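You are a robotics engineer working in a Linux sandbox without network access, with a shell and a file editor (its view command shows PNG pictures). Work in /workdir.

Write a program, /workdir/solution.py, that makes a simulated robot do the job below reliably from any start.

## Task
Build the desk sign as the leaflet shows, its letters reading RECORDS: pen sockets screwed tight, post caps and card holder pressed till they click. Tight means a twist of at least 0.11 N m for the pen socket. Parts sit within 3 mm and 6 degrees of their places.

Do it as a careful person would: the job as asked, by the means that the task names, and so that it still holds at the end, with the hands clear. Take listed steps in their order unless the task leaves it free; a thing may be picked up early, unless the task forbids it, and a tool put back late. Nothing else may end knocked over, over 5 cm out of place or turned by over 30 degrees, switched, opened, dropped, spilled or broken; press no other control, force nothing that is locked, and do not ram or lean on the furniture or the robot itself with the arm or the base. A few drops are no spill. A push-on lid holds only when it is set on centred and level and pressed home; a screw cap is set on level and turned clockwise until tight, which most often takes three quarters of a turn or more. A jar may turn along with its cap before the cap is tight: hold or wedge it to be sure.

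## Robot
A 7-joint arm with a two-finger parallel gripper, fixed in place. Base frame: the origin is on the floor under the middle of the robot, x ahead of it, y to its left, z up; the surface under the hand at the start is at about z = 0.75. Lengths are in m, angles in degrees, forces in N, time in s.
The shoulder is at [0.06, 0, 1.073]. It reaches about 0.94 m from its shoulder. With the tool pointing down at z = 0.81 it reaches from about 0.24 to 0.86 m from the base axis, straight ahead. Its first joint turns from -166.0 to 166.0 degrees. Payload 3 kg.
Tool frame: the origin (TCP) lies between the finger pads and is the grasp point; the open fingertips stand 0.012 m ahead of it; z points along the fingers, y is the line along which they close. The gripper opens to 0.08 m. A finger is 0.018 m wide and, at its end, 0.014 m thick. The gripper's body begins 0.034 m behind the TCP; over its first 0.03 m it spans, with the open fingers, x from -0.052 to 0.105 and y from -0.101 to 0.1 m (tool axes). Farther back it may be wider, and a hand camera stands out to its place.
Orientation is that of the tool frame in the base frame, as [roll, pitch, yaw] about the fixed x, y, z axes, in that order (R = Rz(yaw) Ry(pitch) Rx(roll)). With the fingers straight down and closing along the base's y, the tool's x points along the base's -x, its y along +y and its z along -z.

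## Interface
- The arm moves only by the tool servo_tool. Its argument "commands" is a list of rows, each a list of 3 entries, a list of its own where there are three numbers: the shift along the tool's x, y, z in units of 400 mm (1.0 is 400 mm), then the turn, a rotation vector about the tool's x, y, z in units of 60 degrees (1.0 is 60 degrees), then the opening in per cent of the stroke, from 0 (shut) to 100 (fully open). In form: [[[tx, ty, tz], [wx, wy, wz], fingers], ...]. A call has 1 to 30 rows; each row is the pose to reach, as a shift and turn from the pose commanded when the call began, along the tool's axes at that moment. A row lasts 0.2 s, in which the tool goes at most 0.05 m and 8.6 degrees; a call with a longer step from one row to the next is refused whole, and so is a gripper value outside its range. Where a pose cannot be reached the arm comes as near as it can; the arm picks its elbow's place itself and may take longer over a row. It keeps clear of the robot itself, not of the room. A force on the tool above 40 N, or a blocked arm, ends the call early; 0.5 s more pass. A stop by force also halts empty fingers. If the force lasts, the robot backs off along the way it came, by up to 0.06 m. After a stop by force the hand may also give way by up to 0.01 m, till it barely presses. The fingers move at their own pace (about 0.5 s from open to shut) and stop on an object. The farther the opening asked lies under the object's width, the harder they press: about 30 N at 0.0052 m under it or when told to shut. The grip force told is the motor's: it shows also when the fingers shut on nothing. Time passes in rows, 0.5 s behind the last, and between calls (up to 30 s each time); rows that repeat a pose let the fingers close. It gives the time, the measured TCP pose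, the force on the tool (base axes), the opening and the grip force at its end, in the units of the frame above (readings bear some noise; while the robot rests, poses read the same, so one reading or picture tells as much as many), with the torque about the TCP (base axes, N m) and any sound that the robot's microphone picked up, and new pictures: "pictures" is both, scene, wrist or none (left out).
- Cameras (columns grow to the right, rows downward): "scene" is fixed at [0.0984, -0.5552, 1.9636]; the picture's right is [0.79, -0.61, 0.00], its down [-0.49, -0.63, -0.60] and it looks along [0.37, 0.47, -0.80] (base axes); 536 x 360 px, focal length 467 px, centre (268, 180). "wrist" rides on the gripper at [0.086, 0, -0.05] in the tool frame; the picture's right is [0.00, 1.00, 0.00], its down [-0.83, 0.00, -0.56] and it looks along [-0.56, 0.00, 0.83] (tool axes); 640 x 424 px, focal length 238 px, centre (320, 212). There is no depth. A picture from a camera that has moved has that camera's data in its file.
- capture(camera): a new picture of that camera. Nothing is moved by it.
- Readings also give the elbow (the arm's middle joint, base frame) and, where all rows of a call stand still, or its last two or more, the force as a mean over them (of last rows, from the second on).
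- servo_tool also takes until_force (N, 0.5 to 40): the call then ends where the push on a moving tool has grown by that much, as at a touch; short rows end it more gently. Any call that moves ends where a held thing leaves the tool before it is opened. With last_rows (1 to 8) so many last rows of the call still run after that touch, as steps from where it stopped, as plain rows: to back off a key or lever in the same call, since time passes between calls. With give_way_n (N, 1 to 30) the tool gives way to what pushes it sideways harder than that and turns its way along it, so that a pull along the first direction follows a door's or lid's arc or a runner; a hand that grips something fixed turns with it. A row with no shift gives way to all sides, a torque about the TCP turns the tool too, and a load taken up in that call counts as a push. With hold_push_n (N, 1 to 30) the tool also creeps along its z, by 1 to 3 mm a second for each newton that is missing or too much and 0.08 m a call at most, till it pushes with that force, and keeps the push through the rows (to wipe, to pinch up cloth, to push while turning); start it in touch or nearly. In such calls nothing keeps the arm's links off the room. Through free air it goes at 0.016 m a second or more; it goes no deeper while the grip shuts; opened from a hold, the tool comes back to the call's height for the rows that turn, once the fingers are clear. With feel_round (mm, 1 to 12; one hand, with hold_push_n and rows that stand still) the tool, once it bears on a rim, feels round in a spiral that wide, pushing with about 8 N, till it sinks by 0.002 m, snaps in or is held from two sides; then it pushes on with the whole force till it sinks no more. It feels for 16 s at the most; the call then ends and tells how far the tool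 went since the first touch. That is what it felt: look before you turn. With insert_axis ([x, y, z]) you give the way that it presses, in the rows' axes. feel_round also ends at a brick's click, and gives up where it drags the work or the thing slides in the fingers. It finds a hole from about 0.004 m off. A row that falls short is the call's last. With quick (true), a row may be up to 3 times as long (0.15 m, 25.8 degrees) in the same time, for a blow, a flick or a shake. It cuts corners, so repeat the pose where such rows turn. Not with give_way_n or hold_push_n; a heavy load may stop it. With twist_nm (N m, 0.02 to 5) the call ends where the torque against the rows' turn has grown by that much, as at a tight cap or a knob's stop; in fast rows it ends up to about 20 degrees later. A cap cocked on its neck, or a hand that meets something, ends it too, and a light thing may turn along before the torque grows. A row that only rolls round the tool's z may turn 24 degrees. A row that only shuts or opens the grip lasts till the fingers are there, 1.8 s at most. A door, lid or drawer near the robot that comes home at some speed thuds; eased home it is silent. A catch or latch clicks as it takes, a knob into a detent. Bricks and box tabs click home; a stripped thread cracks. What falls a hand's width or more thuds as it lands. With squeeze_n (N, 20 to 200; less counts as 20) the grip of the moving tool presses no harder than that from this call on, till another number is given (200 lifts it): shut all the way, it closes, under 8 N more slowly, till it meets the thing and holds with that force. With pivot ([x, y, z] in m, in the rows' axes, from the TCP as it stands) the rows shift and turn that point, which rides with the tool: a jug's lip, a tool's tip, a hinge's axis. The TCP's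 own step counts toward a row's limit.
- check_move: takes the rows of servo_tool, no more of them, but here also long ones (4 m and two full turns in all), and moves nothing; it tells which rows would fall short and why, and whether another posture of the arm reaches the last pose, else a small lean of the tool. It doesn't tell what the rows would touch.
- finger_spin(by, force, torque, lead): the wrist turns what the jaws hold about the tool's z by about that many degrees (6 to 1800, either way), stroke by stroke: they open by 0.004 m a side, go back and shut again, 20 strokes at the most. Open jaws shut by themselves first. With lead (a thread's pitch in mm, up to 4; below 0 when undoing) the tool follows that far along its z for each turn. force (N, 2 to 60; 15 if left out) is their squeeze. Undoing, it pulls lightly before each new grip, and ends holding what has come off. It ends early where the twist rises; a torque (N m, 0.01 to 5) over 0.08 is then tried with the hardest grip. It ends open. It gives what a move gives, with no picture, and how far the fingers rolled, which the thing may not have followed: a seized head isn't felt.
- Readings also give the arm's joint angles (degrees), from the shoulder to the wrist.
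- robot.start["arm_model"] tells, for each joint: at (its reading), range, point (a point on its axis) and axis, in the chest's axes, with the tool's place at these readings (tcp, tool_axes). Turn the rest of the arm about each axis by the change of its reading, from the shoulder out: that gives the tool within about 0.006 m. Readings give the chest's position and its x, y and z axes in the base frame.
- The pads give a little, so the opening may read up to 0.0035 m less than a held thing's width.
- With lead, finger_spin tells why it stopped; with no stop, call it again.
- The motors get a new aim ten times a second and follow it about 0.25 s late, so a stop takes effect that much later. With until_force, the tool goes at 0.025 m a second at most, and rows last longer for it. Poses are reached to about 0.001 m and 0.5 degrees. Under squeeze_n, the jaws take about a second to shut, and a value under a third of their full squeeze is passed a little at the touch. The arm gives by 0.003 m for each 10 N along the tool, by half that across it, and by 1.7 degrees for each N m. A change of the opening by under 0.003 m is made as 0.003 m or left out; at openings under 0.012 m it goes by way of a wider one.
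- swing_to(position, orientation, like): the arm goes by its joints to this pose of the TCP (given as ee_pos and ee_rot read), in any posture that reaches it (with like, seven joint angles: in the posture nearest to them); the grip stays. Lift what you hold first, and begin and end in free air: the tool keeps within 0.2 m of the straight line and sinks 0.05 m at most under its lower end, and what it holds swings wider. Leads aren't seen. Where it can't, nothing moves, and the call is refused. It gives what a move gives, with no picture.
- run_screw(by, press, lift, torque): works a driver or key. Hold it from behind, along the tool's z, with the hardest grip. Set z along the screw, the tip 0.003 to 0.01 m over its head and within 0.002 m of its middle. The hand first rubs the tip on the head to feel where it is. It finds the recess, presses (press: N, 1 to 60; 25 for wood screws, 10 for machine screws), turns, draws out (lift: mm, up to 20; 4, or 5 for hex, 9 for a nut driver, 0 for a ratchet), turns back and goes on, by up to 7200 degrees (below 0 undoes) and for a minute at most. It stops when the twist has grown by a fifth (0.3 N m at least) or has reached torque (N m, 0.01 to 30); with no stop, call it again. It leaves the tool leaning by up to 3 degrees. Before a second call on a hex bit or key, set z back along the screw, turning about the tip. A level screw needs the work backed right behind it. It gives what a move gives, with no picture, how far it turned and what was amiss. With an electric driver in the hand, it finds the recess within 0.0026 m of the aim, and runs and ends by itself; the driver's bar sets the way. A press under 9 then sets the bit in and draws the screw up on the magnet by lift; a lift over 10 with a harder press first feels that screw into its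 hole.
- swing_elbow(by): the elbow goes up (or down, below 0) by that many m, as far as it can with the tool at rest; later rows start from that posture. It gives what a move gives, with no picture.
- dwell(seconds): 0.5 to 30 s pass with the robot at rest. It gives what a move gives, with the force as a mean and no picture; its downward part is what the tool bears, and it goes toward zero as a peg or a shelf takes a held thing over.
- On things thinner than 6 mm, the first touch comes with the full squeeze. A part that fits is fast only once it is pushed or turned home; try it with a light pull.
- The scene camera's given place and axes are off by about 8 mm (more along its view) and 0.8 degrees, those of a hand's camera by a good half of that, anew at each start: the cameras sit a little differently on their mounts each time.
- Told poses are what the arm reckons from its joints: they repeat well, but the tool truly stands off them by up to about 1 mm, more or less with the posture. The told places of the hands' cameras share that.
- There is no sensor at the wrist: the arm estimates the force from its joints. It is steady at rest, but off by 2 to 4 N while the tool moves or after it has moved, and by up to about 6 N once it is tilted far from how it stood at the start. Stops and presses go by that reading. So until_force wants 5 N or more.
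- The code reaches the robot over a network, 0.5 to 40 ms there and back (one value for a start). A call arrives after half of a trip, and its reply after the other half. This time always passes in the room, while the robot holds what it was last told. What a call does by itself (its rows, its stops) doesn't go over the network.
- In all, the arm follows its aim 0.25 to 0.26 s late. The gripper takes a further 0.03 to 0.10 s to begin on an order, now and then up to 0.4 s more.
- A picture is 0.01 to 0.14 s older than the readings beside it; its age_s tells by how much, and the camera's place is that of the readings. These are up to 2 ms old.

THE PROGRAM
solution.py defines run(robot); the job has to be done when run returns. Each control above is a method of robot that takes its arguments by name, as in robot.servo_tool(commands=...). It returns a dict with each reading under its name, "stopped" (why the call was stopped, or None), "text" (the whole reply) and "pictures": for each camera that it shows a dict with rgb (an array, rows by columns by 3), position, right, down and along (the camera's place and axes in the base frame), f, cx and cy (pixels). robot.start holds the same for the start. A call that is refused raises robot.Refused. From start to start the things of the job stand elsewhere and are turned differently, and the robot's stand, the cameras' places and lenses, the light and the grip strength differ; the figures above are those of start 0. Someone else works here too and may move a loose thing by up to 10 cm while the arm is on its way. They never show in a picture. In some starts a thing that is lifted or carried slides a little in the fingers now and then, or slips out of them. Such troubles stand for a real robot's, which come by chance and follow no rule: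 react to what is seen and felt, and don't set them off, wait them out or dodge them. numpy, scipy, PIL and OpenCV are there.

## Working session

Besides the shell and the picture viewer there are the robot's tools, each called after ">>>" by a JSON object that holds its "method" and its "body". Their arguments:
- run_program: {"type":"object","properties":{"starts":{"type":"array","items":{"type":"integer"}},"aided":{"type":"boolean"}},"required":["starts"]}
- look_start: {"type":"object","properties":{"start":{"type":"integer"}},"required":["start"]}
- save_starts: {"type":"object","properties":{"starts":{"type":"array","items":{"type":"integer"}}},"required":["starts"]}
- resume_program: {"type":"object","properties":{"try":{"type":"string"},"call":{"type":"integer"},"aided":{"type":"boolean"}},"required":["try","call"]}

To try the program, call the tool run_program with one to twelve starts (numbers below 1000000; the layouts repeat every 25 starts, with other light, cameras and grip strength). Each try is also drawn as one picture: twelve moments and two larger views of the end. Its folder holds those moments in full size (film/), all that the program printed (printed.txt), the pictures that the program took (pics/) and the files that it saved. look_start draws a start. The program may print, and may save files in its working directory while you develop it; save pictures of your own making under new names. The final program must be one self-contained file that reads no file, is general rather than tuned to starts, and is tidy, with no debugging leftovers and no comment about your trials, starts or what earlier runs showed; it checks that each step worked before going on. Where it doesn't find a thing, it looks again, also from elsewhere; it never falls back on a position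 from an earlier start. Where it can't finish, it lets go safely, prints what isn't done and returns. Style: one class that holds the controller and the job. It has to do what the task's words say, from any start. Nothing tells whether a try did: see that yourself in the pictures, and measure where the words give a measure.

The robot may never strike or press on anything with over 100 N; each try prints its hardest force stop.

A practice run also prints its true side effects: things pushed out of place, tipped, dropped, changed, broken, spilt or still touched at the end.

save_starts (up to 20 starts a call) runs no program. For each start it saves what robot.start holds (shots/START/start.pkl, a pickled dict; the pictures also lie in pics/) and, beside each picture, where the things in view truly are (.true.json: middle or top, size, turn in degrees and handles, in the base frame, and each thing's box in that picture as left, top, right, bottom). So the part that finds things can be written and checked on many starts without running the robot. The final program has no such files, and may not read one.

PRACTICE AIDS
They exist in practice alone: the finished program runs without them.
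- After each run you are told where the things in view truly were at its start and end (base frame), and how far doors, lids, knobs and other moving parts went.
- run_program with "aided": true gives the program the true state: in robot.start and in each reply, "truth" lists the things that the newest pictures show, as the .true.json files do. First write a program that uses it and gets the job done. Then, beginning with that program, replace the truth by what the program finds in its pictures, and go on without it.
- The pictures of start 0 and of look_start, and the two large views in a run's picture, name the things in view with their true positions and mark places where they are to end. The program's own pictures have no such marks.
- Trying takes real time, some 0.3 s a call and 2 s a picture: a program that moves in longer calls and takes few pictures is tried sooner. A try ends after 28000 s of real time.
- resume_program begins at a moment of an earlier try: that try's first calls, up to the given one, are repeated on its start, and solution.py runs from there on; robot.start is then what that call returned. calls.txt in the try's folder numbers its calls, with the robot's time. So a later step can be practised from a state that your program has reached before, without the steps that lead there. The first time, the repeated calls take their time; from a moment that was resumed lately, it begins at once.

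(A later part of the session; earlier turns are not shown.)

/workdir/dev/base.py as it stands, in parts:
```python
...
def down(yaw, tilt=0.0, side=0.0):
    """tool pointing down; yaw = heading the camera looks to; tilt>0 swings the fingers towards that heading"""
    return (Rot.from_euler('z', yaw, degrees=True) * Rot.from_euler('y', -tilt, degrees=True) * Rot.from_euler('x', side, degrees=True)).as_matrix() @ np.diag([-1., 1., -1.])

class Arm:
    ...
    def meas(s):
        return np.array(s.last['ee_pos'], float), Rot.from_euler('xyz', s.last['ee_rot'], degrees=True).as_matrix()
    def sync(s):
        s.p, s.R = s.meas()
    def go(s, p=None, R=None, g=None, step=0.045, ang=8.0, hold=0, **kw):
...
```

View /workdir/v/m.png

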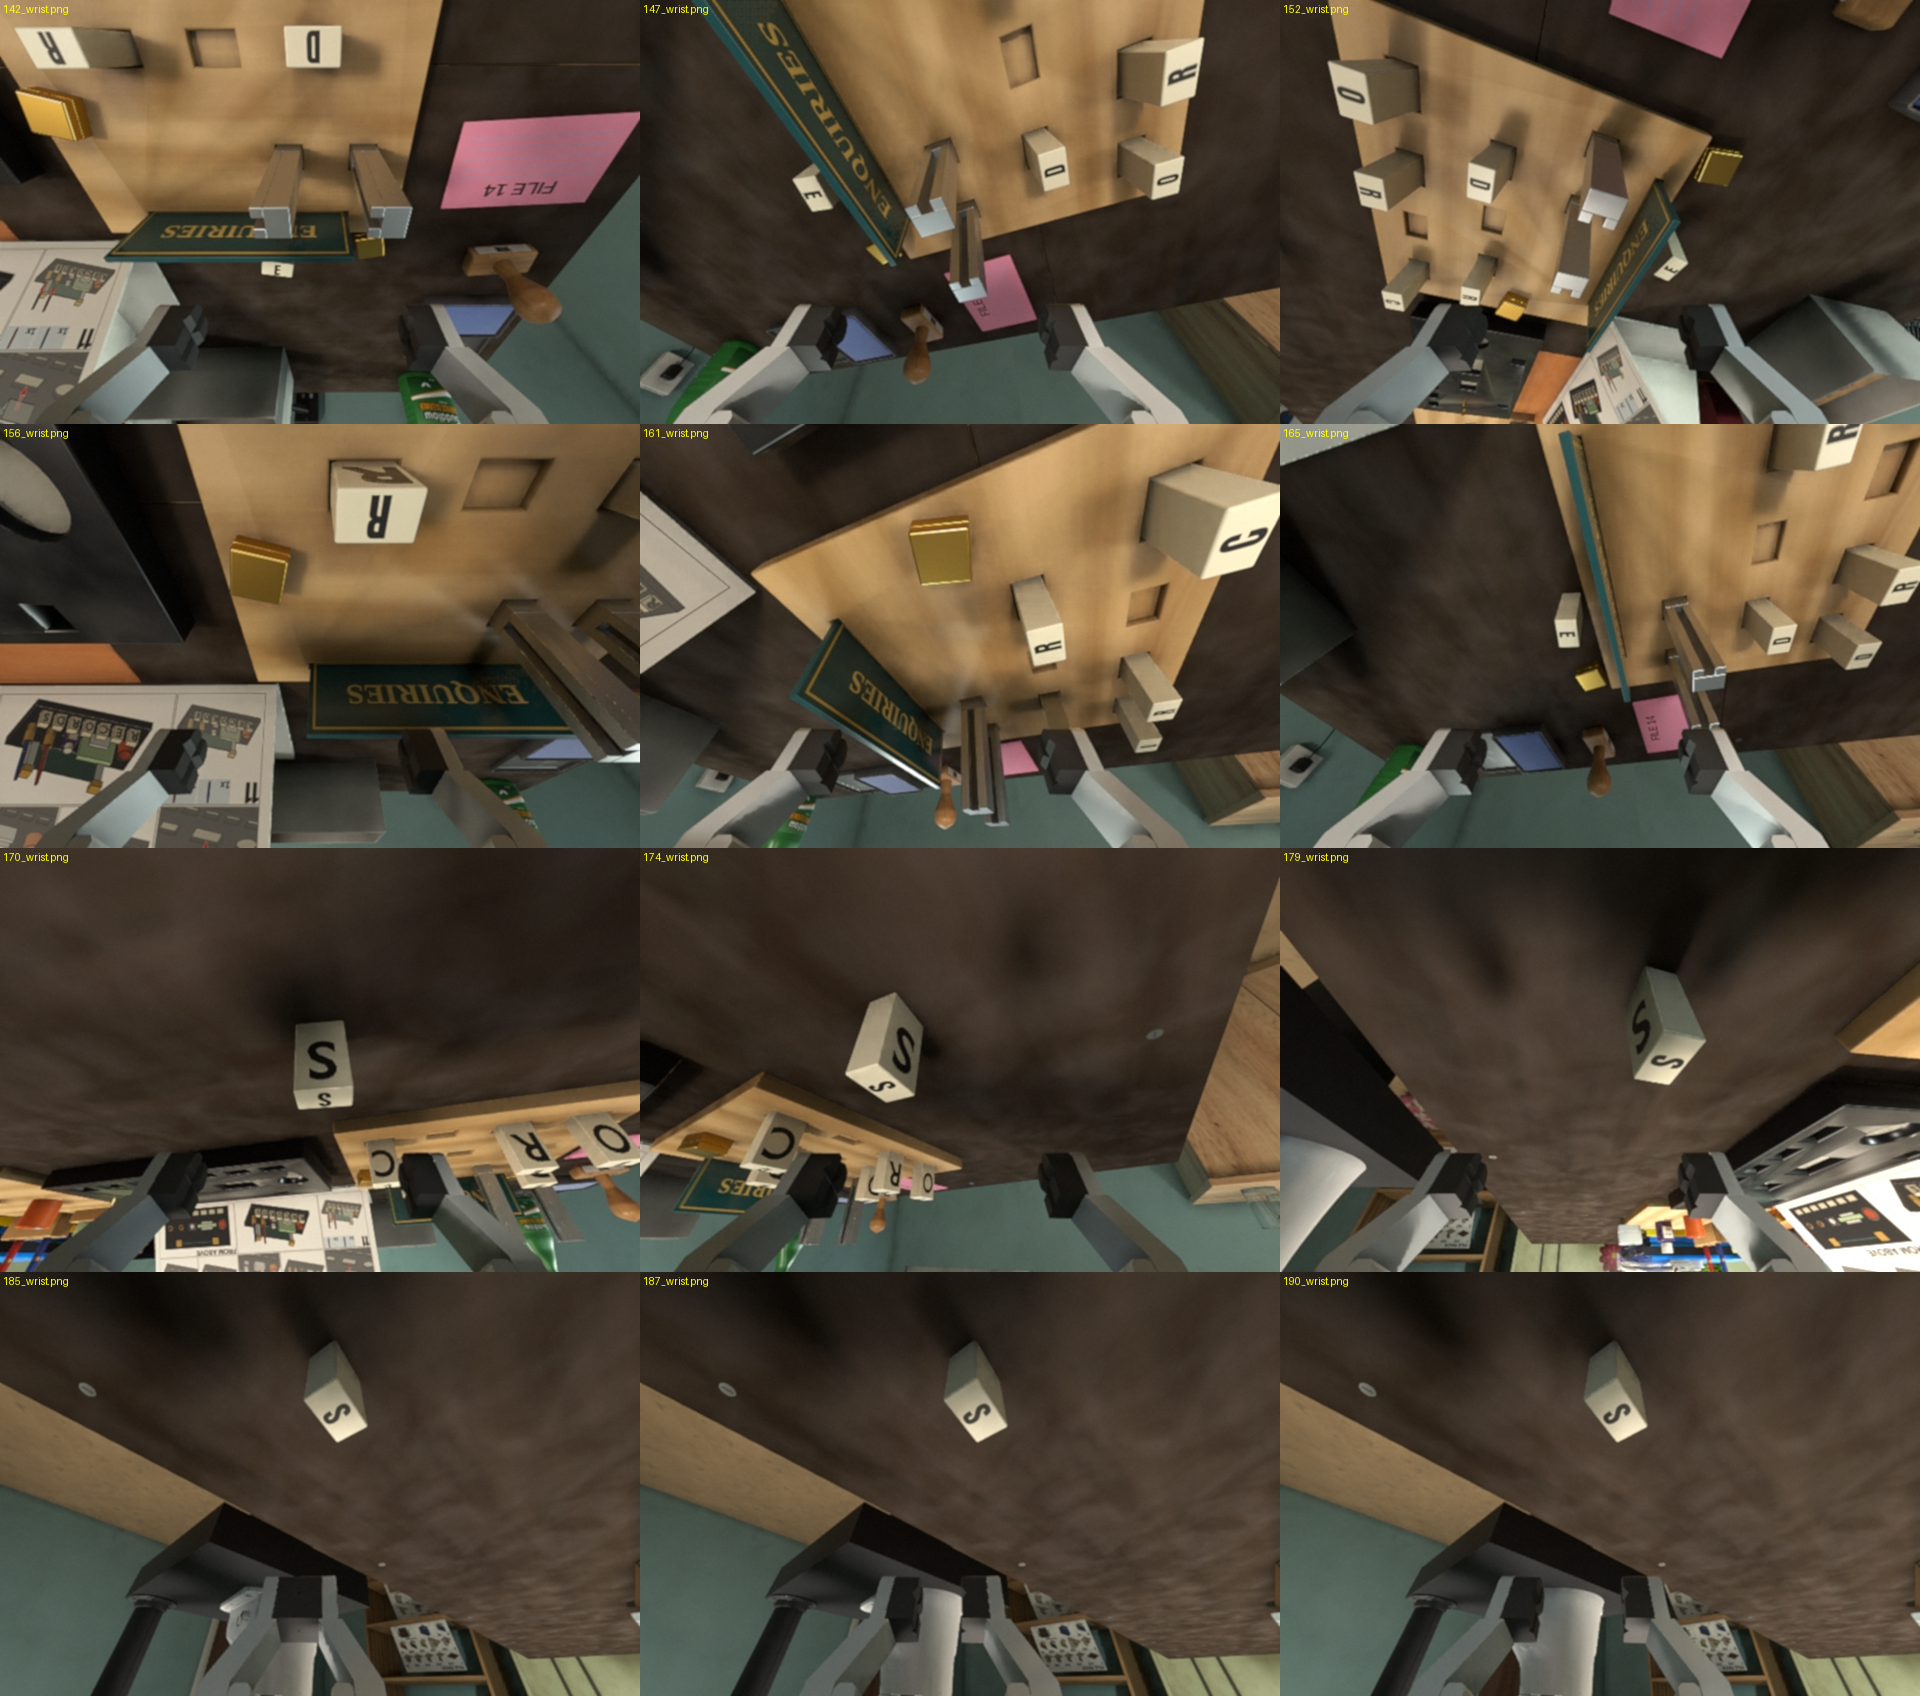

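```bash
cd /workdir; cat > dev/ba.py <<'EOF'
import numpy as np, cv2, json, glob, sys, pickle
from scipy.spatial.transform import Rotation as Rot
from scipy.optimize import least_squares
from scipy.sparse import lil_matrix
run=sys.argv[1]
F=sorted(glob.glob(run+'/pics/*wrist.png'))[:40]
V=[]
sift=cv2.SIFT_create(contrastThreshold=0.015)
for f in F:
    j=json.load(open(f[:-3]+'json')); im=cv2.imread(f,0)
    R=Rot.from_matrix(np.array([j['right'],j['down'],j['along']]).T).as_matrix()
    m=np.full(im.shape,255,np.uint8); m[295:,:215]=0; m[295:,390:]=0
    k,d=sift.detectAndCompute(im,m)
    V.append(dict(p=np.array(j['position']),R=R,k=np.array([x.pt for x in k]),s=np.array([x.size for x in k]),d=d,f=f))
def rays(v,uv,f=237.7,c=(319.5,211.5),k1=0):
    x=(uv-c)/f; x=x*(1+k1*(x**2).sum(1,keepdims=True)); return np.c_[x,np.ones(len(x))]
M=[]
bf=cv2.BFMatcher()
for i in range(len(V)):
    for j in range(i):
        a,b=V[i],V[j]
        if np.linalg.norm(a['p']-b['p'])>0.3 or np.linalg.norm(a['p']-b['p'])<0.02: continue
        ms=[m for m,n in bf.knnMatch(a['d'],b['d'],k=2) if m.distance<0.7*n.distance and a['s'][m.queryIdx]<8]
        if not ms: continue
        ua=a['k'][[m.queryIdx for m in ms]]; ub=b['k'][[m.trainIdx for m in ms]]
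        ra=rays(a,ua)@a['R'].T; rb=rays(b,ub)@b['R'].T; t=b['p']-a['p']
        n=np.cross(t,ra); n/=np.linalg.norm(n,axis=1,keepdims=True)
        e=(n*rb).sum(1)/np.linalg.norm(rb,axis=1)*238
        ok=abs(e)<8
        if ok.sum()>5: M.append((i,j,ua[ok],ub[ok]))
print(len(M),sum(len(m[2]) for m in M))
def res(x,free):
    out=[]; dR=Rot.from_rotvec(x[3:6]).as_matrix()
    f=237.7+x[6]*free; c=np.array([319.5,211.5])+x[7:9]*free; k1=x[9]*free
    for i,j,ua,ub in M:
        a,b=V[i],V[j]
        ra=rays(a,ua,f,c,k1)@(a['R']@dR).T; rb=rays(b,ub,f,c,k1)@(b['R']@dR).T; t=b['p']+b['R']@x[:3]-a['p']-a['R']@x[:3]
        ra/=np.linalg.norm(ra,axis=1,keepdims=True); rb/=np.linalg.norm(rb,axis=1,keepdims=True)
        n=np.cross(t,ra); m=np.cross(t,rb)
        out.append((n*rb).sum(1)/np.sqrt((n*n).sum(1)+(m*m).sum(1))*238)
    return np.concatenate(out)
for free in (0,1):
    r=least_squares(res,np.zeros(10),args=(free,),loss='cauchy',f_scale=0.4,x_scale=[1e-3]*6+[1,1,1,.01])
    print(np.round(r.x[:3]*1000,2),np.round(np.degrees(r.x[3:6]),3),np.round(r.x[6:],4),np.median(abs(r.fun)),np.median(abs(res(np.zeros(10),0))))
EOF
python3 dev/ba.py runs/004_start0; python3 dev/ba.py runs/003_start0
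```

```text
134 2784
[ 7.36 -3.75  1.88] [ 0.188 -0.111  0.108] [0. 0. 0. 0.] 0.2134104895321477 0.5524678373653559
[ 7.4  -3.76  1.84] [ 0.173 -0.101  0.099] [ 0.1992  0.0966 -0.0176  0.0008] 0.2133315427713588 0.5524678373653559
39 6008
[101.1   -6.26   3.36] [ 0.218 -0.137  0.089] [0. 0. 0. 0.] 0.12699459806254895 0.2069621747914798
[107.31  -5.63   2.64] [ 0.186 -0.021  0.086] [ 4.5850e-01  1.2285e+00  1.1540e-01 -4.0000e-04] 0.12057480134470663 0.2069621747914798
```

```bash
cd /workdir; cat > dev/meas.py <<'EOF'
import numpy as np, cv2, json, glob
from scipy.spatial.transform import Rotation as Rot
from PIL import Image, ImageDraw
MT=np.array([7.38,-3.755,1.86])/1000; MR=Rot.from_rotvec([0.18,-0.106,0.103],degrees=True).as_matrix()
def load(f):
    j=json.load(open(f[:-3]+'json')); im=np.array(Image.open(f).convert('RGB'))
    R=Rot.from_matrix(np.array([j['right'],j['down'],j['along']]).T).as_matrix()
    return dict(p=np.array(j['position'])+R@MT,R=R@MR,im=im)
def L(n,run='004_start0'): return load(f'runs/{run}/pics/{n:03d}_wrist.png')
def proj(v,X):
    c=(np.asarray(X)-v['p'])@v['R']; return c[...,:2]/c[...,2:]*237.7+[319.5,211.5]
def ortho(v,o,ex,ey,w,h,s):
    """w,h in mm, s px per mm; o is the centre"""
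    a,b=np.meshgrid((np.arange(w*s)+.5)/s-w/2,(np.arange(h*s)+.5)/s-h/2)
    X=np.array(o)+(a[...,None]*np.array(ex)+b[...,None]*np.array(ey))/1000
    uv=proj(v,X).astype(np.float32)
    return cv2.remap(v['im'],uv[...,0],uv[...,1],cv2.INTER_CUBIC)
def grid(im,w,h,s,step=10,gam=1):
    im=((im/255.)**gam*255).astype(np.uint8)
    I=Image.fromarray(im); d=ImageDraw.Draw(I)
    for a in range(-(w//2)//step*step,w//2+1,step):
        for b in range(-(h//2)//step*step,h//2+1,step):
            x,y=(a+w/2)*s,(b+h/2)*s; d.point([(x,y),(x-1,y),(x,y-1),(x-1,y-1)],fill=(255,0,0))
        d.text(((a+w/2)*s-5,0),str(a),fill=(0,255,0))
    for b in range(-(h//2)//step*step,h//2+1,step): d.text((0,(b+h/2)*s-5),str(b),fill=(0,255,0))
    return np.array(I)
EOF
python3 -c "
import sys; sys.path.insert(0,'dev')
from meas import *
out=[]
for n,run in ((18,'003_start0'),(38,'004_start0'),(29,'004_start0')):
    v=L(n,run)
    out.append(grid(ortho(v,[.635,.06,.772],[0,-1,0],[-1,0,0],340,176,4),340,176,4,gam=0.6))
Image.fromarray(np.vstack(out[:2])).save('v/a.png')
"
```

```text
(no output)
```

View /workdir/v/a.png

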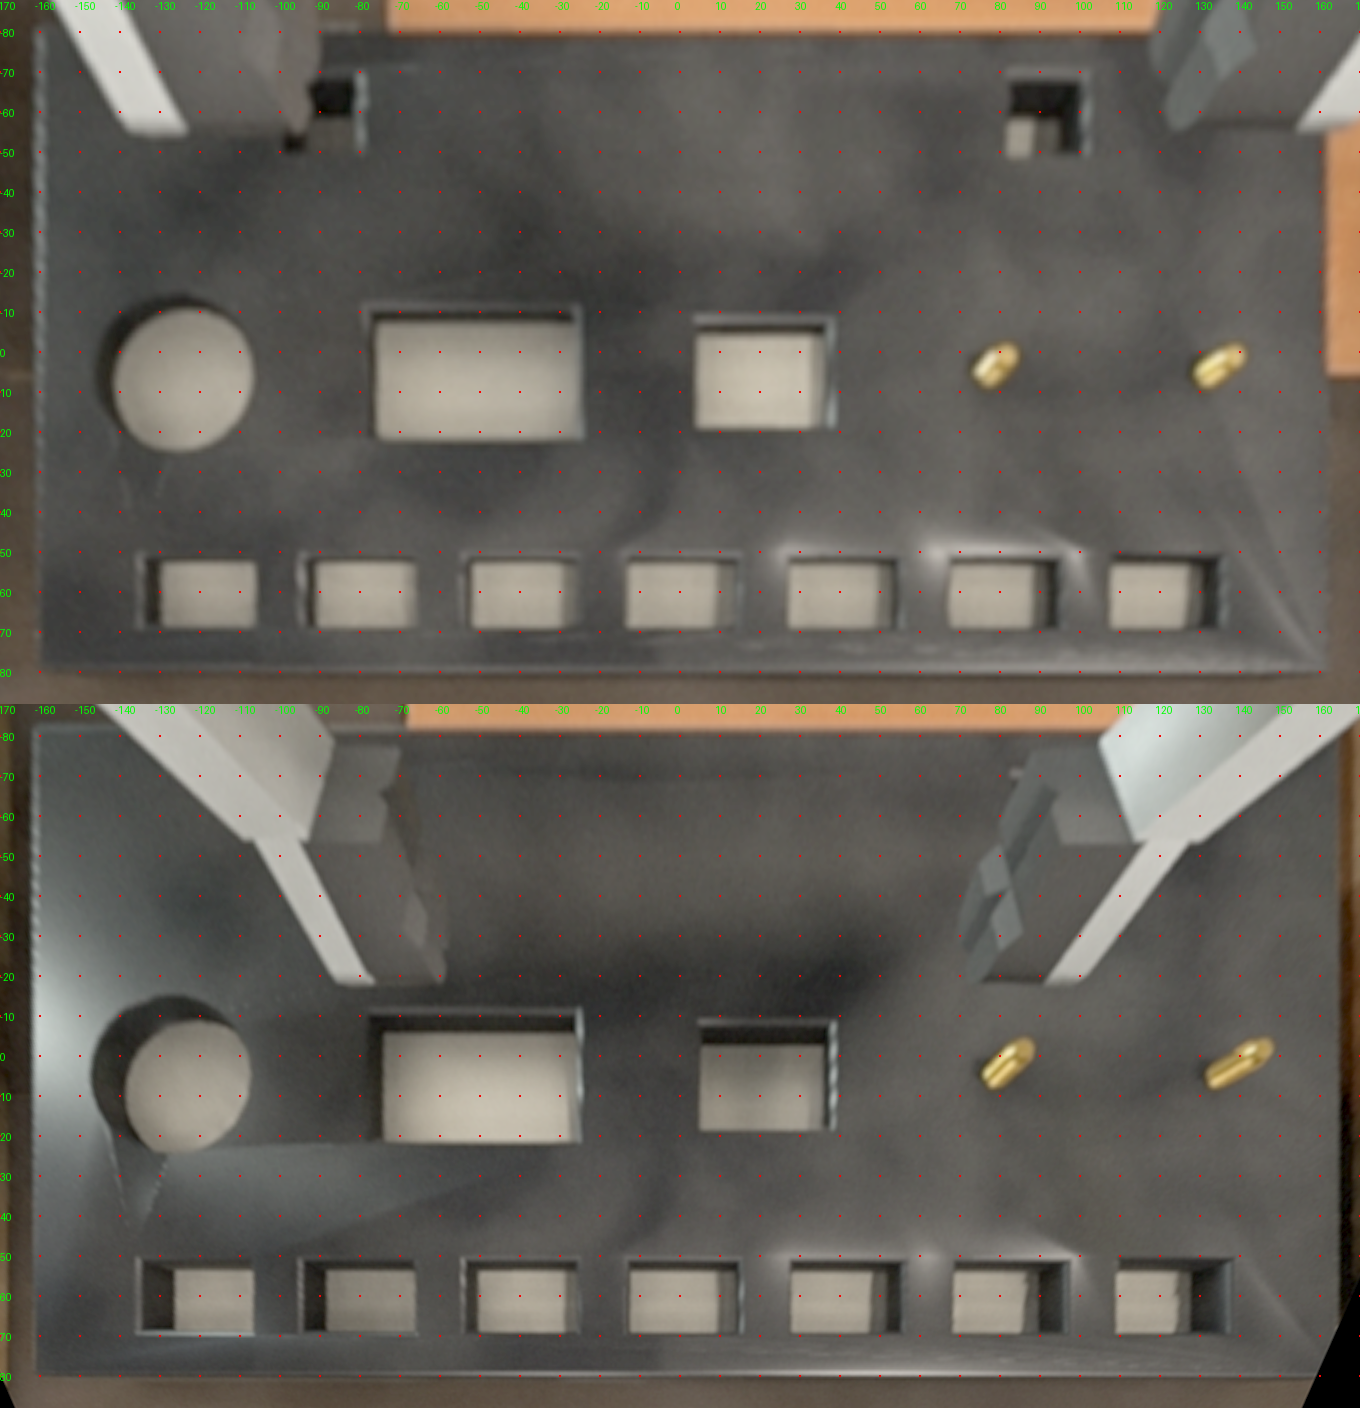

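```bash
cd /workdir; python3 -c "
import sys; sys.path.insert(0,'dev')
from meas import *
def crop(n,X,half,run='004_start0'):
    v=L(n,run); d=np.array(X)-v['p']; d/=np.linalg.norm(d)
    ex=np.cross(d,[0,0,1.]); ex/=np.linalg.norm(ex); ey=np.cross(d,ex)
    s=300//(2*half)
    return cv2.resize(grid(ortho(v,X,ex,ey,2*half,2*half,s),2*half,2*half,s,gam=0.8),(300,300))
S=[.805,-.212,.76]; C=[.662,.29,.772]; P=[.698,.425,.84]
r1=[crop(n,S,37) for n in (129,133,138)]+[crop(n,S,37,'003_start0') for n in (9,11)]
r2=[crop(n,C,25) for n in (156,161,142)]+[crop(7,C,25,'003_start0'),crop(20,C,25,'003_start0')]
r3=[crop(n,P,25) for n in (142,147,152,165)]+[crop(119,[.735,-.303,.83],75)]
Image.fromarray(np.vstack([np.hstack(r) for r in (r1,r2,r3)])).save('v/a.png')
"
```

```text
(no output)
```

View /workdir/v/a.png

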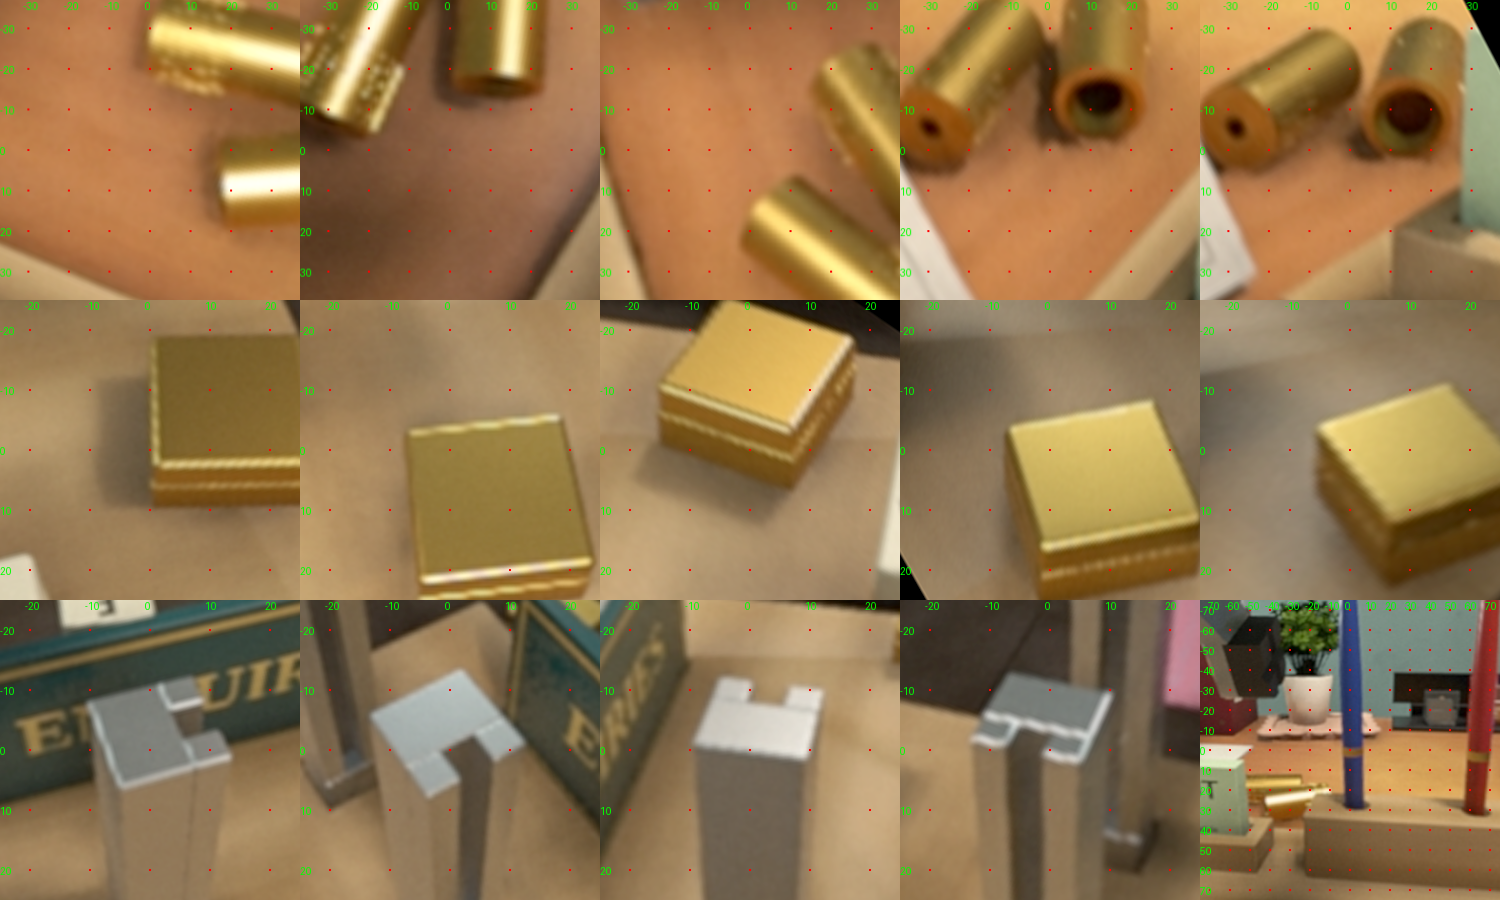

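```bash
cd /workdir; cat dev/base.py > solution.py; cat >> solution.py <<'EOF'

def run(robot):
    a = Arm(robot)
    def show(tag):
        r=a.last; print(tag, r['time_s'], np.round((np.array(r['ee_pos'])-a.p)*1000,1), np.round(Rot.from_matrix(a.meas()[1]@a.R.T).as_rotvec(degrees=True),2), r['ft_force'], r['joint angles'], r['elbow'][2], r['stopped'])
    a.go([0.55,0.0,0.95],down(0)); show('go')
    for d in ([0,0,0],[0,0,0],[.0003,0,0],[.0003,0,0],[-.0003,0,0],[-.0003,0,0],[0,.0005,0],[0,-.0005,0],[0,0,-.02],[0,0,-.02],[0,0,.04]):
        a.go(a.p+d); show(str(d))
    a.last=robot.swing_elbow(by=0.3); show('elbow'); print(a.last['text'][-300:])
    for p,R in (([0.55,0.3,0.95],down(90)),([0.6,-0.3,0.95],down(90)),([0.6,-0.3,0.95],down(170)),([0.6,-0.0,0.95],down(170,-55)),([0.6,0,0.95],down(90,-40)),([0.6,0,0.95],down(-60,20))):
        a.go(p,R); show('go')
        a.last=robot.swing_elbow(by=0.3); show('elbow')
    a.go([0.6,0,0.95],down(-100)); show('go')
    a.go([0.6,0,0.95],down(-170)); show('go'); print(a.last['text'], a.last.keys())
    a.go(a.p); show('stay')
    a.sync()
    e=Rot.from_matrix(down(180)).as_euler('xyz',degrees=True)
    a.last=robot.swing_to(position=[0.5,0.2,0.95],orientation=list(e),like=[20,10,0,120,0,50,-160]); a.p=np.array([0.5,0.2,0.95]); a.R=down(180); show('swing'); print(a.last['text'])
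    a.last=robot.swing_to(position=[0.5,0.2,0.95],orientation=list(e),like=[50,10,-30,120,0,50,-160]); show('swing')
    a.last=robot.swing_to(position=[0.5,0.2,0.95],orientation=list(e),like=[20,10,0,120,0,50,-160]); show('swing')
    r=robot.check_move(commands=[[[0,0,0],[0,0,-2.0],100]]); print(r)
    for g in (0,10,20,12,30):
        a.go(g=g); print(g,a.last['time_s'],a.last['finger_gap'],a.last['finger_force'])
EOF
```

```text
(no output)
```

>>> {"method": "run_program", "body": {"starts": [0]}}

```text
start 0: the program ran to its end; ended at 60 s after 37 calls; force stops 0; side effects: none; picture: runs/005_start0/film.png
truly, at the start (base frame, m): sign plinth middle [0.635, 0.06, 0.766], turned -90.0 degrees; letter block middle [0.565, 0.415, 0.78], turned -90.0 degrees; letter block middle [0.786, 0.411, 0.772], turned 80.0 degrees; letter block middle [0.565, 0.295, 0.78], turned -90.0 degrees; letter block middle [0.565, 0.475, 0.78], turned -90.0 degrees; letter block middle [0.63, 0.325, 0.78], turned -90.0 degrees; letter block middle [0.63, 0.445, 0.78], turned -90.0 degrees; letter block middle [0.416, 0.268, 0.772], turned -98.0 degrees; grooved post middle [0.698, 0.48, 0.802], turned -90.0 degrees; grooved post middle [0.698, 0.425, 0.802], turned -90.0 degrees; name plate middle [0.75, 0.385, 0.788], turned -90.0 degrees; red desk pen middle [0.734, -0.363, 0.834], turned -90.0 degrees; blue desk pen middle [0.735, -0.303, 0.834], turned -90.0 degrees; clip pot middle [0.642, -0.209, 0.781], turned -18.0 degrees; card pack middle [0.735, -0.2, 0.794], turned -90.0 degrees; violet inkpot middle [0.604, -0.275, 0.791], turned -15.0 degrees
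truly, at the end (base frame, m): sign plinth middle [0.635, 0.06, 0.766], turned -90.0 degrees; letter block middle [0.565, 0.415, 0.78], turned -90.0 degrees; letter block middle [0.786, 0.411, 0.772], turned 80.0 degrees; letter block middle [0.565, 0.295, 0.78], turned -90.0 degrees; letter block middle [0.565, 0.475, 0.78], turned -90.0 degrees; letter block middle [0.416, 0.268, 0.772], turned -98.0 degrees; grooved post middle [0.698, 0.425, 0.802], turned -90.0 degrees; name plate middle [0.75, 0.385, 0.788], turned -90.0 degrees; red desk pen middle [0.734, -0.363, 0.834], turned -90.0 degrees; blue desk pen middle [0.735, -0.303, 0.834], turned -90.0 degrees; clip pot middle [0.642, -0.209, 0.781], turned -18.0 degrees; card pack middle [0.735, -0.2, 0.794], turned -90.0 degrees; violet inkpot middle [0.604, -0.275, 0.791], turned -15.0 degrees; post cap middle [0.789, 0.496, 0.757], turned 101.0 degrees; post cap middle [0.665, 0.277, 0.771], turned 75.0 degrees; pen socket middle [0.84, -0.224, 0.761], turned 9.0 degrees
 -0.1 -0.2] [-0.13  0.03  0.07] [-1.3, 0.5, -0.1] [-11.6, 5.9, 14.4, 133.2, -33.7, 36.4, 89.2] 1.3792 None
go 42.1 [ 0.1  0.4 -0.1] [ 0.08 -0.12 -0.3 ] [-0.7, 1.2, -0.8] [-14.1, 8.1, 14.2, 128.0, -2.7, 44.1, 102.2] 1.3751 None
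go 45.4 [-0.3 -0.1 -0.4] [0.08 0.12 4.  ] [0.2, 1.0, 0.6] [72.8, 98.7, -104.5, 121.0, 90.0, 106.9, 118.8] 1.0462 None
time_s: 45.4
ee_pos: [0.5997, -0.0001, 0.9496]
ee_rot: [-179.9, 0.1, 14.0]
ft_force: [0.2, 1.0, 0.6]
torque: [-0.09, 0.07, 0.03]
finger_gap: 0.08
finger_force: 0.1
joint angles: [72.8, 98.7, -104.5, 121.0, 90.0, 106.9, 118.8]
elbow: [0.2301, 0.2778, 1.0462]
out of reach, approached as far as the arm can: row 9 (row 9: joint 2, 7 at its end (1 is at the shoulder); short by 0.001 m and 4.0 degrees)
joints allow a turn about the tool's z of: [0.0, -320.0]
chest position: [0.0, 0.0001, 1.0733]
chest axes: [[1.0, 0.0001, 0.0], [-0.0001, 1.0, 0.0001], [0.0, -0.0001, 1.0]] dict_keys(['stopped', 'text', 'time_s', 'ee_pos', 'ee_rot', 'ft_force', 'torque', 'finger_gap', 'finger_force', 'joint angles', 'elbow', 'out of reach, approached as far as the arm can', "joints allow a turn about the tool's z of", 'chest position', 'chest axes', 'pictures'])
stay 46.1 [-0.6 -0.8 -0.3] [0.08 0.12 3.9 ] [0.3, 1.2, 0.6] [72.7, 98.6, -104.4, 121.0, 90.0, 106.9, 118.8] 1.0462 None
swing 53.2 [-0.3  0.6  0.5] [ 0.1 -0.2  0.1] [0.7, 0.2, -1.0] [43.3, -0.8, -18.8, 139.3, -0.3, 41.3, -155.4] 1.3901 None
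time_s: 53.2
ee_pos: [0.4997, 0.2006, 0.9505]
ee_rot: [-179.9, -0.2, 0.1]
ft_force: [0.7, 0.2, -1.0]
torque: [0.06, 0.1, 0.0]
finger_gap: 0.08
finger_force: 0.1
joint angles: [43.3, -0.8, -18.8, 139.3, -0.3, 41.3, -155.4]
elbow: [0.132, 0.031, 1.3901]
chest position: [0.0, 0.0001, 1.0733]
chest axes: [[1.0, 0.0, 0.0], [0.0, 1.0, 0.0], [0.0, 0.0, 1.0]]
swing 54.0 [-0.2  0.3  0.3] [ 0.1 -0.1  0. ] [0.8, 0.1, -1.0] [43.3, -0.8, -18.9, 139.3, -0.3, 41.3, -155.3] 1.3901 None
swing 55.3 [-0.2  0.3  0.4] [ 0.1 -0.1  0. ] [0.7, 0.1, -0.9] [43.3, -0.8, -18.9, 139.3, -0.3, 41.3, -155.3] 1.3901 None
{'stopped': None, 'text': 'would fall short: row 1 (row 1: joint 2, 7 at its end (1 is at the shoulder); short by 0.001 m and 17.0 degrees; another posture of the arm reaches the last pose)', 'would fall short': 'row 1 (row 1: joint 2, 7 at its end (1 is at the shoulder); short by 0.001 m and 17.0 degrees; another posture of the arm reaches the last pose)', 'pictures': {}}
0 56.4 0.0 17.9
10 57.3 0.0081 0.0
20 58.1 0.0159 0.1
12 58.8 0.0099 0.2
30 59.7 0.0241 0.1
```

```bash
cd /workdir; cut -c1-420 runs/005_start0/printed.txt
```

```text
go 3.7 [-0.6  0.9 -0.2] [-0.  -0.   0.1] [0.2, 0.5, -0.5] [28.9, 0.4, -28.8, 138.0, 0.2, 41.7, -0.1] 1.389 None
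[0, 0, 0] 5.2 [ 0.1  0.3 -0.4] [-0.  -0.   0.1] [0.0, 0.4, -0.4] [28.8, 0.5, -28.8, 137.8, 0.4, 41.7, -0.3] 1.388 None
[0, 0, 0] 5.9 [ 0.1  0.3 -0.4] [-0.  -0.   0.1] [0.0, 0.5, -0.4] [28.8, 0.5, -28.8, 137.8, 0.3, 41.7, -0.3] 1.388 None
[0.0003, 0, 0] 6.6 [-0.2  0.3 -0.4] [-0.  -0.   0.1] [0.0, 0.4, -0.4] [28.8, 0.5, -28.8, 137.8, 0.3, 41.7, -0.3] 1.388 None
[0.0003, 0, 0] 7.3 [-0.5  0.3 -0.4] [-0.  -0.   0.1] [-0.1, 0.4, -0.4] [28.8, 0.5, -28.8, 137.8, 0.3, 41.7, -0.3] 1.388 None
[-0.0003, 0, 0] 8.0 [-0.2  0.3 -0.4] [-0.  -0.   0.1] [0.0, 0.5, -0.4] [28.8, 0.5, -28.8, 137.8, 0.3, 41.7, -0.3] 1.388 None
[-0.0003, 0, 0] 8.8 [ 0.1  0.3 -0.4] [-0.  -0.   0.1] [0.1, 0.4, -0.5] [28.8, 0.5, -28.8, 137.8, 0.3, 41.7, -0.3] 1.388 None
[0, 0.0005, 0] 9.5 [ 0.1 -0.2 -0.4] [-0.  -0.   0.1] [0.0, 0.4, -0.5] [28.8, 0.5, -28.8, 137.8, 0.3, 41.7, -0.3] 1.388 None
[0, -0.0005, 0] 10.2 [ 0.1  0.3 -0.4] [-0.  -0.   0.1] [0.0, 0.4, -0.4] [28.8, 0.5, -28.8, 137.8, 0.3, 41.7, -0.3] 1.388 None
[0, 0, -0.02] 10.9 [ 0.3 -0.  -0.4] [-0.  0. -0.] [-0.4, -0.1, -0.1] [28.6, 3.2, -28.5, 138.5, 2.4, 38.8, -1.8] 1.3839 None
[0, 0, -0.02] 11.6 [-0.3  0.1  0.1] [-0.  0. -0.] [-0.1, -0.7, 0.3] [28.3, 5.8, -28.0, 139.1, 4.7, 35.8, -3.3] 1.3799 None
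[0, 0, 0.04] 12.3 [-0.9 -0.  -0.1] [-0.  -0.   0.1] [0.7, 1.2, -2.2] [28.4, 0.3, -28.4, 138.1, 0.1, 41.7, -0.2] 1.389 None
elbow 13.2 [-0.6  0.1 -0.2] [-0.  -0.   0.1] [0.5, 1.2, -2.1] [28.4, 0.4, -28.3, 138.0, 0.2, 41.7, -0.2] 1.389 None
ue: [-0.13, 0.21, 0.01]
finger_gap: 0.08
finger_force: 0.1
joint angles: [28.4, 0.4, -28.3, 138.0, 0.2, 41.7, -0.2]
elbow: [0.144, 0.001, 1.389]
out of reach, approached as far as the arm can: row 1
chest position: [0.0, 0.0001, 1.0733]
chest axes: [[1.0, 0.0, 0.0], [0.0, 1.0, 0.0], [0.0, 0.0, 1.0]]
go 16.1 [-0.4  0.  -0.1] [ 0.1 -0.1 -0.1] [1.3, -1.2, -2.4] [43.9, 13.3, -12.7, 120.7, 4.1, 46.3, -61.2] 1.3619 None
elbow 16.9 [-0.4  0.  -0.1] [ 0.1 -0.1 -0. ] [1.5, -0.5, -1.9] [43.9, 13.3, -12.7, 120.7, 4.1, 46.3, -61.3] 1.3619 None
go 20.2 [ 0.2 -0.5 -0.1] [0.3 0.  0.1] [0.5, 2.0, -1.5] [2.1, 23.4, -33.7, 110.1, 16.7, 51.4, -130.1] 1.3361 None
elbow 21.4 [-0.3 -0.5  0. ] [ 0.  -0.1  0. ] [-0.6, 0.0, -2.8] [-11.3, 20.6, -19.1, 110.7, 8.7, 50.0, -124.9] 1.341 None
go 24.1 [-0.5  0.4 -0.5] [-0.1   0.02  0.4 ] [-0.9, 0.7, -2.0] [-22.8, 19.7, -6.6, 110.9, 2.8, 49.5, -201.2] 1.343 None
elbow 24.9 [-0.6  0.3 -0.7] [-0.1   0.02  0.1 ] [-0.9, 0.5, -1.9] [-22.8, 19.7, -6.6, 110.9, 2.8, 49.5, -201.0] 1.343 None
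go 29.0 [-0.4  0.1  0. ] [-0.15 -0.18 -0.06] [-0.2, -0.8, -0.9] [-89.1, 41.1, 85.4, 143.6, -138.5, 40.3, -67.8] 1.3073 None
elbow 31.4 [-0.5  0.1 -0.4] [-0.07 -0.09  0.02] [0.2, 1.0, -2.6] [-26.0, 4.9, 24.7, 136.6, -152.6, 18.0, -23.1] 1.381 None
go 34.2 [-1.1  0.1 -0.9] [ 0.1   0.15 -0.13] [0.4, 1.7, 0.4] [-14.8, 15.0, 27.1, 121.8, -51.0, 66.7, -47.4] 1.359 None
elbow 35.0 [-1.1  0.2 -0.8] [ 0.1   0.15 -0.03] [0.4, 1.5, 0.6] [-14.8, 15.0, 27.1, 121.8, -51.1, 66.7, -47.4] 1.359 None
go 39.6 [-0.2 -0.1  0. ] [-0.17 -0.1  -0.2 ] [-0.9, 0.8, -0.2] [-11.6, 5.8, 14.4, 133.3, -33.8, 36.4, 89.5] 1.3791 None
elbow 40.4 [-0.3 -0.1 -0.2] [-0.13  0.03  0.07] [-1.3, 0.5, -0.1] [-11.6, 5.9, 14.4, 133.2, -33.7, 36.4, 89.2] 1.3792 None
go 42.1 [ 0.1  0.4 -0.1] [ 0.08 -0.12 -0.3 ] [-0.7, 1.2, -0.8] [-14.1, 8.1, 14.2, 128.0, -2.7, 44.1, 102.2] 1.3751 None
go 45.4 [-0.3 -0.1 -0.4] [0.08 0.12 4.  ] [0.2, 1.0, 0.6] [72.8, 98.7, -104.5, 121.0, 90.0, 106.9, 118.8] 1.0462 None
time_s: 45.4
ee_pos: [0.5997, -0.0001, 0.9496]
ee_rot: [-179.9, 0.1, 14.0]
ft_force: [0.2, 1.0, 0.6]
torque: [-0.09, 0.07, 0.03]
finger_gap: 0.08
finger_force: 0.1
joint angles: [72.8, 98.7, -104.5, 121.0, 90.0, 106.9, 118.8]
elbow: [0.2301, 0.2778, 1.0462]
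out of reach, approached as far as the arm can: row 9 (row 9: joint 2, 7 at its end (1 is at the shoulder); short by 0.001 m and 4.0 degrees)
joints allow a turn about the tool's z of: [0.0, -320.0]
chest position: [0.0, 0.0001, 1.0733]
chest axes: [[1.0, 0.0001, 0.0], [-0.0001, 1.0, 0.0001], [0.0, -0.0001, 1.0]] dict_keys(['stopped', 'text', 'time_s', 'ee_pos', 'ee_rot', 'ft_force', 'torque', 'finger_gap', 'finger_force', 'joint angles', 'elbow', 'out of reach, approached as far as the arm can', "joints allow a turn about the tool's z of", 'chest position', 'chest axes', 'pictures'])
stay 46.1 [-0.6 -0.8 -0.3] [0.08 0.12 3.9 ] [0.3, 1.2, 0.6] [72.7, 98.6, -104.4, 121.0, 90.0, 106.9, 118.8] 1.0462 None
swing 53.2 [-0.3  0.6  0.5] [ 0.1 -0.2  0.1] [0.7, 0.2, -1.0] [43.3, -0.8, -18.8, 139.3, -0.3, 41.3, -155.4] 1.3901 None
time_s: 53.2
ee_pos: [0.4997, 0.2006, 0.9505]
ee_rot: [-179.9, -0.2, 0.1]
ft_force: [0.7, 0.2, -1.0]
torque: [0.06, 0.1, 0.0]
finger_gap: 0.08
finger_force: 0.1
joint angles: [43.3, -0.8, -18.8, 139.3, -0.3, 41.3, -155.4]
elbow: [0.132, 0.031, 1.3901]
chest position: [0.0, 0.0001, 1.0733]
chest axes: [[1.0, 0.0, 0.0], [0.0, 1.0, 0.0], [0.0, 0.0, 1.0]]
swing 54.0 [-0.2  0.3  0.3] [ 0.1 -0.1  0. ] [0.8, 0.1, -1.0] [43.3, -0.8, -18.9, 139.3, -0.3, 41.3, -155.3] 1.3901 None
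swing 55.3 [-0.2  0.3  0.4] [ 0.1 -0.1  0. ] [0.7, 0.1, -0.9] [43.3, -0.8, -18.9, 139.3, -0.3, 41.3, -155.3] 1.3901 None
{'stopped': None, 'text': 'would fall short: row 1 (row 1: joint 2, 7 at its end (1 is at the shoulder); short by 0.001 m and 17.0 degrees; another posture of the arm reaches the last pose)', 'would fall short': 'row 1 (row 1: joint 2, 7 at its end (1 is at the shoulder); short by 0.001 m and 17.0 degrees; another posture of the arm reaches the last pose)', 'pictures': {}}
0 56.4 0.0 17.9
10 57.3 0.0081 0.0
20 58.1 0.0159 0.1
12 58.8 0.0099 0.2
30 59.7 0.0241 0.1
```

```bash
cd /workdir; mkdir -p src; cat > src/a_geom.py <<'EOF'
"""Builds the desk sign with one arm and the camera on its hand.

Every part is found by fitting its outline to wrist pictures, taken by a grip that is
checked against a model of the desk, stood up first if it lies, and set into the plinth.
Lengths are in m and angles in degrees; poses are 4 x 4 matrices in the base frame.
"""
import itertools
from types import SimpleNamespace as Record

import cv2
import numpy as np
from scipy.spatial.transform import Rotation

MM = 0.001
UP = np.array([0.0, 0.0, 1.0])


# ---------------------------------------------------------------- poses

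def pose(p=(0, 0, 0), R=None):
    T = np.eye(4)
    T[:3, 3] = p
    if R is not None:
        T[:3, :3] = R
    return T


def turn(axis, angle):
    """The pose that turns by angle about 'x', 'y' or 'z'."""
    i, j = {'x': (1, 2), 'y': (2, 0), 'z': (0, 1)}[axis]
    T = np.eye(4)
    T[i, i] = T[j, j] = np.cos(np.radians(angle))
    T[j, i] = np.sin(np.radians(angle))
    T[i, j] = -T[j, i]
    return T


def at(x=0.0, y=0.0, z=0.0, yaw=0.0):
    """A level pose, its place given in mm."""
    return pose(np.array([x, y, z]) * MM) @ turn('z', yaw)


def inverse(T):
    return pose(-T[:3, :3].T @ T[:3, 3], T[:3, :3].T)


def place(T, points):
    return np.asarray(points) @ T[:3, :3].T + T[:3, 3]


def shifted(T, by):
    return pose(T[:3, 3] + by, T[:3, :3])


def nudged(T, twist, centre):
    """T after a shift twist[:3] and a turn twist[3:] (radians) about centre."""
    R = Rotation.from_rotvec(twist[3:]).as_matrix()
    return pose(centre + twist[:3] - R @ centre, R) @ T


def turn_between(A, B):
    """The rotation vector (base axes, degrees) that takes the axes of A to those of B."""
    return Rotation.from_matrix(B[:3, :3] @ A[:3, :3].T).as_rotvec(degrees=True)


def heading(v):
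    return np.degrees(np.arctan2(v[1], v[0]))


def wrap(angle):
    return (angle + 180.0) % 360.0 - 180.0


def norm(v):
    return np.linalg.norm(v, axis=-1)


def unit(v):
    return v / np.maximum(norm(v), 1e-12)[..., None]


def hand(p, yaw, tilt=0.0):
    """Fingers down with the camera looking along yaw; tilt swings the fingers that way."""
    return pose(p) @ turn('z', yaw) @ turn('y', 180.0 - tilt)

EOF
cat > dev/iktest.py <<'EOF'
import sys,pickle; exec(open('src/a_geom.py').read())
d=pickle.load(open('shots/0/start.pkl','rb')); m=d['arm_model']
A=unit(np.array(m['axis'])); P=np.array(m['point'])+d['chest position']; q0=np.array(m['at']); T0=pose(np.array(m['tcp'])+d['chest position'],Rotation.from_matrix(np.array(m['tool_axes']).T).as_matrix())
lim=np.array(m['range'])
def fk(q):
    T=np.eye(4); ax=[];pt=[]
    for i in range(7):
        ax.append(T[:3,:3]@A[i]); pt.append(place(T,P[i]))
        R=Rotation.from_rotvec(A[i]*(q[i]-q0[i]),degrees=True).as_matrix(); T=T@pose(P[i]-R@P[i],R)
    T=T@T0; ax=np.array(ax);pt=np.array(pt)
    return T,np.r_[np.cross(ax,T[:3,3]-pt).T,ax.T]
def follow(q,G,W=np.ones(7),pull=0):
    q=np.array(q,float); S=fk(q)[0]; w=turn_between(S,G)
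    for s in np.linspace(0,1,40)[1:]:
        g=pose(S[:3,3]+s*(G[:3,3]-S[:3,3]),Rotation.from_rotvec(w*s,degrees=True).as_matrix()@S[:3,:3])
        for _ in range(2):
            T,J=fk(q); e=np.r_[g[:3,3]-T[:3,3],np.radians(turn_between(T,g))]
            q+=np.degrees(W*(J.T@np.linalg.solve(J*W@J.T+1e-5*np.eye(6),e)))
    return q
D=[([56.5,-3.9,0.2,122.9,0,61.1,56.6],hand([.55,0,.95],0),[28.9,0.4,-28.8,138.0,0.2,41.7,-0.1]),
([28.4,0.4,-28.3,138.0,0.2,41.7,-0.2],hand([.55,.3,.95],90),[43.9,13.3,-12.7,120.7,4.1,46.3,-61.2]),
([43.9,13.3,-12.7,120.7,4.1,46.3,-61.2],hand([.6,-.3,.95],90),[2.1,23.4,-33.7,110.1,16.7,51.4,-130.1]),
([-11.3,20.6,-19.1,110.7,8.7,50.0,-124.9],hand([.6,-.3,.95],170),[-22.8,19.7,-6.6,110.9,2.8,49.5,-201.2]),
([-22.8,19.7,-6.6,110.9,2.8,49.5,-201.0],hand([.6,0,.95],170,-55),[-89.1,41.1,85.4,143.6,-138.5,40.3,-67.8]),
([-26.0,4.9,24.7,136.6,-152.6,18.0,-23.1],hand([.6,0,.95],90,-40),[-14.8,15.0,27.1,121.8,-51.0,66.7,-47.4]),
([-14.8,15.0,27.1,121.8,-51.1,66.7,-47.4],hand([.6,0,.95],-60,20),[-11.6,5.8,14.4,133.3,-33.8,36.4,89.5]),
([-11.6,5.9,14.4,133.2,-33.7,36.4,89.2],hand([.6,0,.95],-100),[-14.1,8.1,14.2,128.0,-2.7,44.1,102.2])]
for q,G,r in D:
    print(np.round(follow(q,G),1),r,np.round((fk(np.array(r))[0][:3,3]-G[:3,3])*1000,1))
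EOF
python3 dev/iktest.py
```

```text
[ 33.    0.5 -33.  137.8   0.4  41.7  -0.3] [28.9, 0.4, -28.8, 138.0, 0.2, 41.7, -0.1] [-0.9  0.8 -0.3]
[ 40.9  13.3  -9.7 120.6   3.   46.4 -60.6] [43.9, 13.3, -12.7, 120.7, 4.1, 46.3, -61.2] [-0.6  0.5  0.2]
[   2.3   23.3  -33.9  110.3   16.5   51.1 -129.9] [2.1, 23.4, -33.7, 110.1, 16.7, 51.4, -130.1] [0.7 0.  0.4]
[ -21.6   19.8   -8.   110.8    3.5   49.6 -201.4] [-22.8, 19.7, -6.6, 110.9, 2.8, 49.5, -201.2] [-0.   0.7 -0. ]
[ -22.7   19.2   33.2  150.3   30.1  -47.  -199.3] [-89.1, 41.1, 85.4, 143.6, -138.5, 40.3, -67.8] [-0.8 -0.4 -0.2]
[-16.2  15.3  28.5 121.6 -51.6  66.9 -47.1] [-14.8, 15.0, 27.1, 121.8, -51.0, 66.7, -47.4] [-1.4  0.6 -0.6]
[-13.9   6.   16.6 133.2 -34.   36.5  89.3] [-11.6, 5.8, 14.4, 133.3, -33.8, 36.4, 89.5] [-0.6 -0.1  0.5]
[-14.7   8.2  14.8 127.9  -3.   44.2 102.1] [-14.1, 8.1, 14.2, 128.0, -2.7, 44.1, 102.2] [-0.2  0.2  0.1]
```

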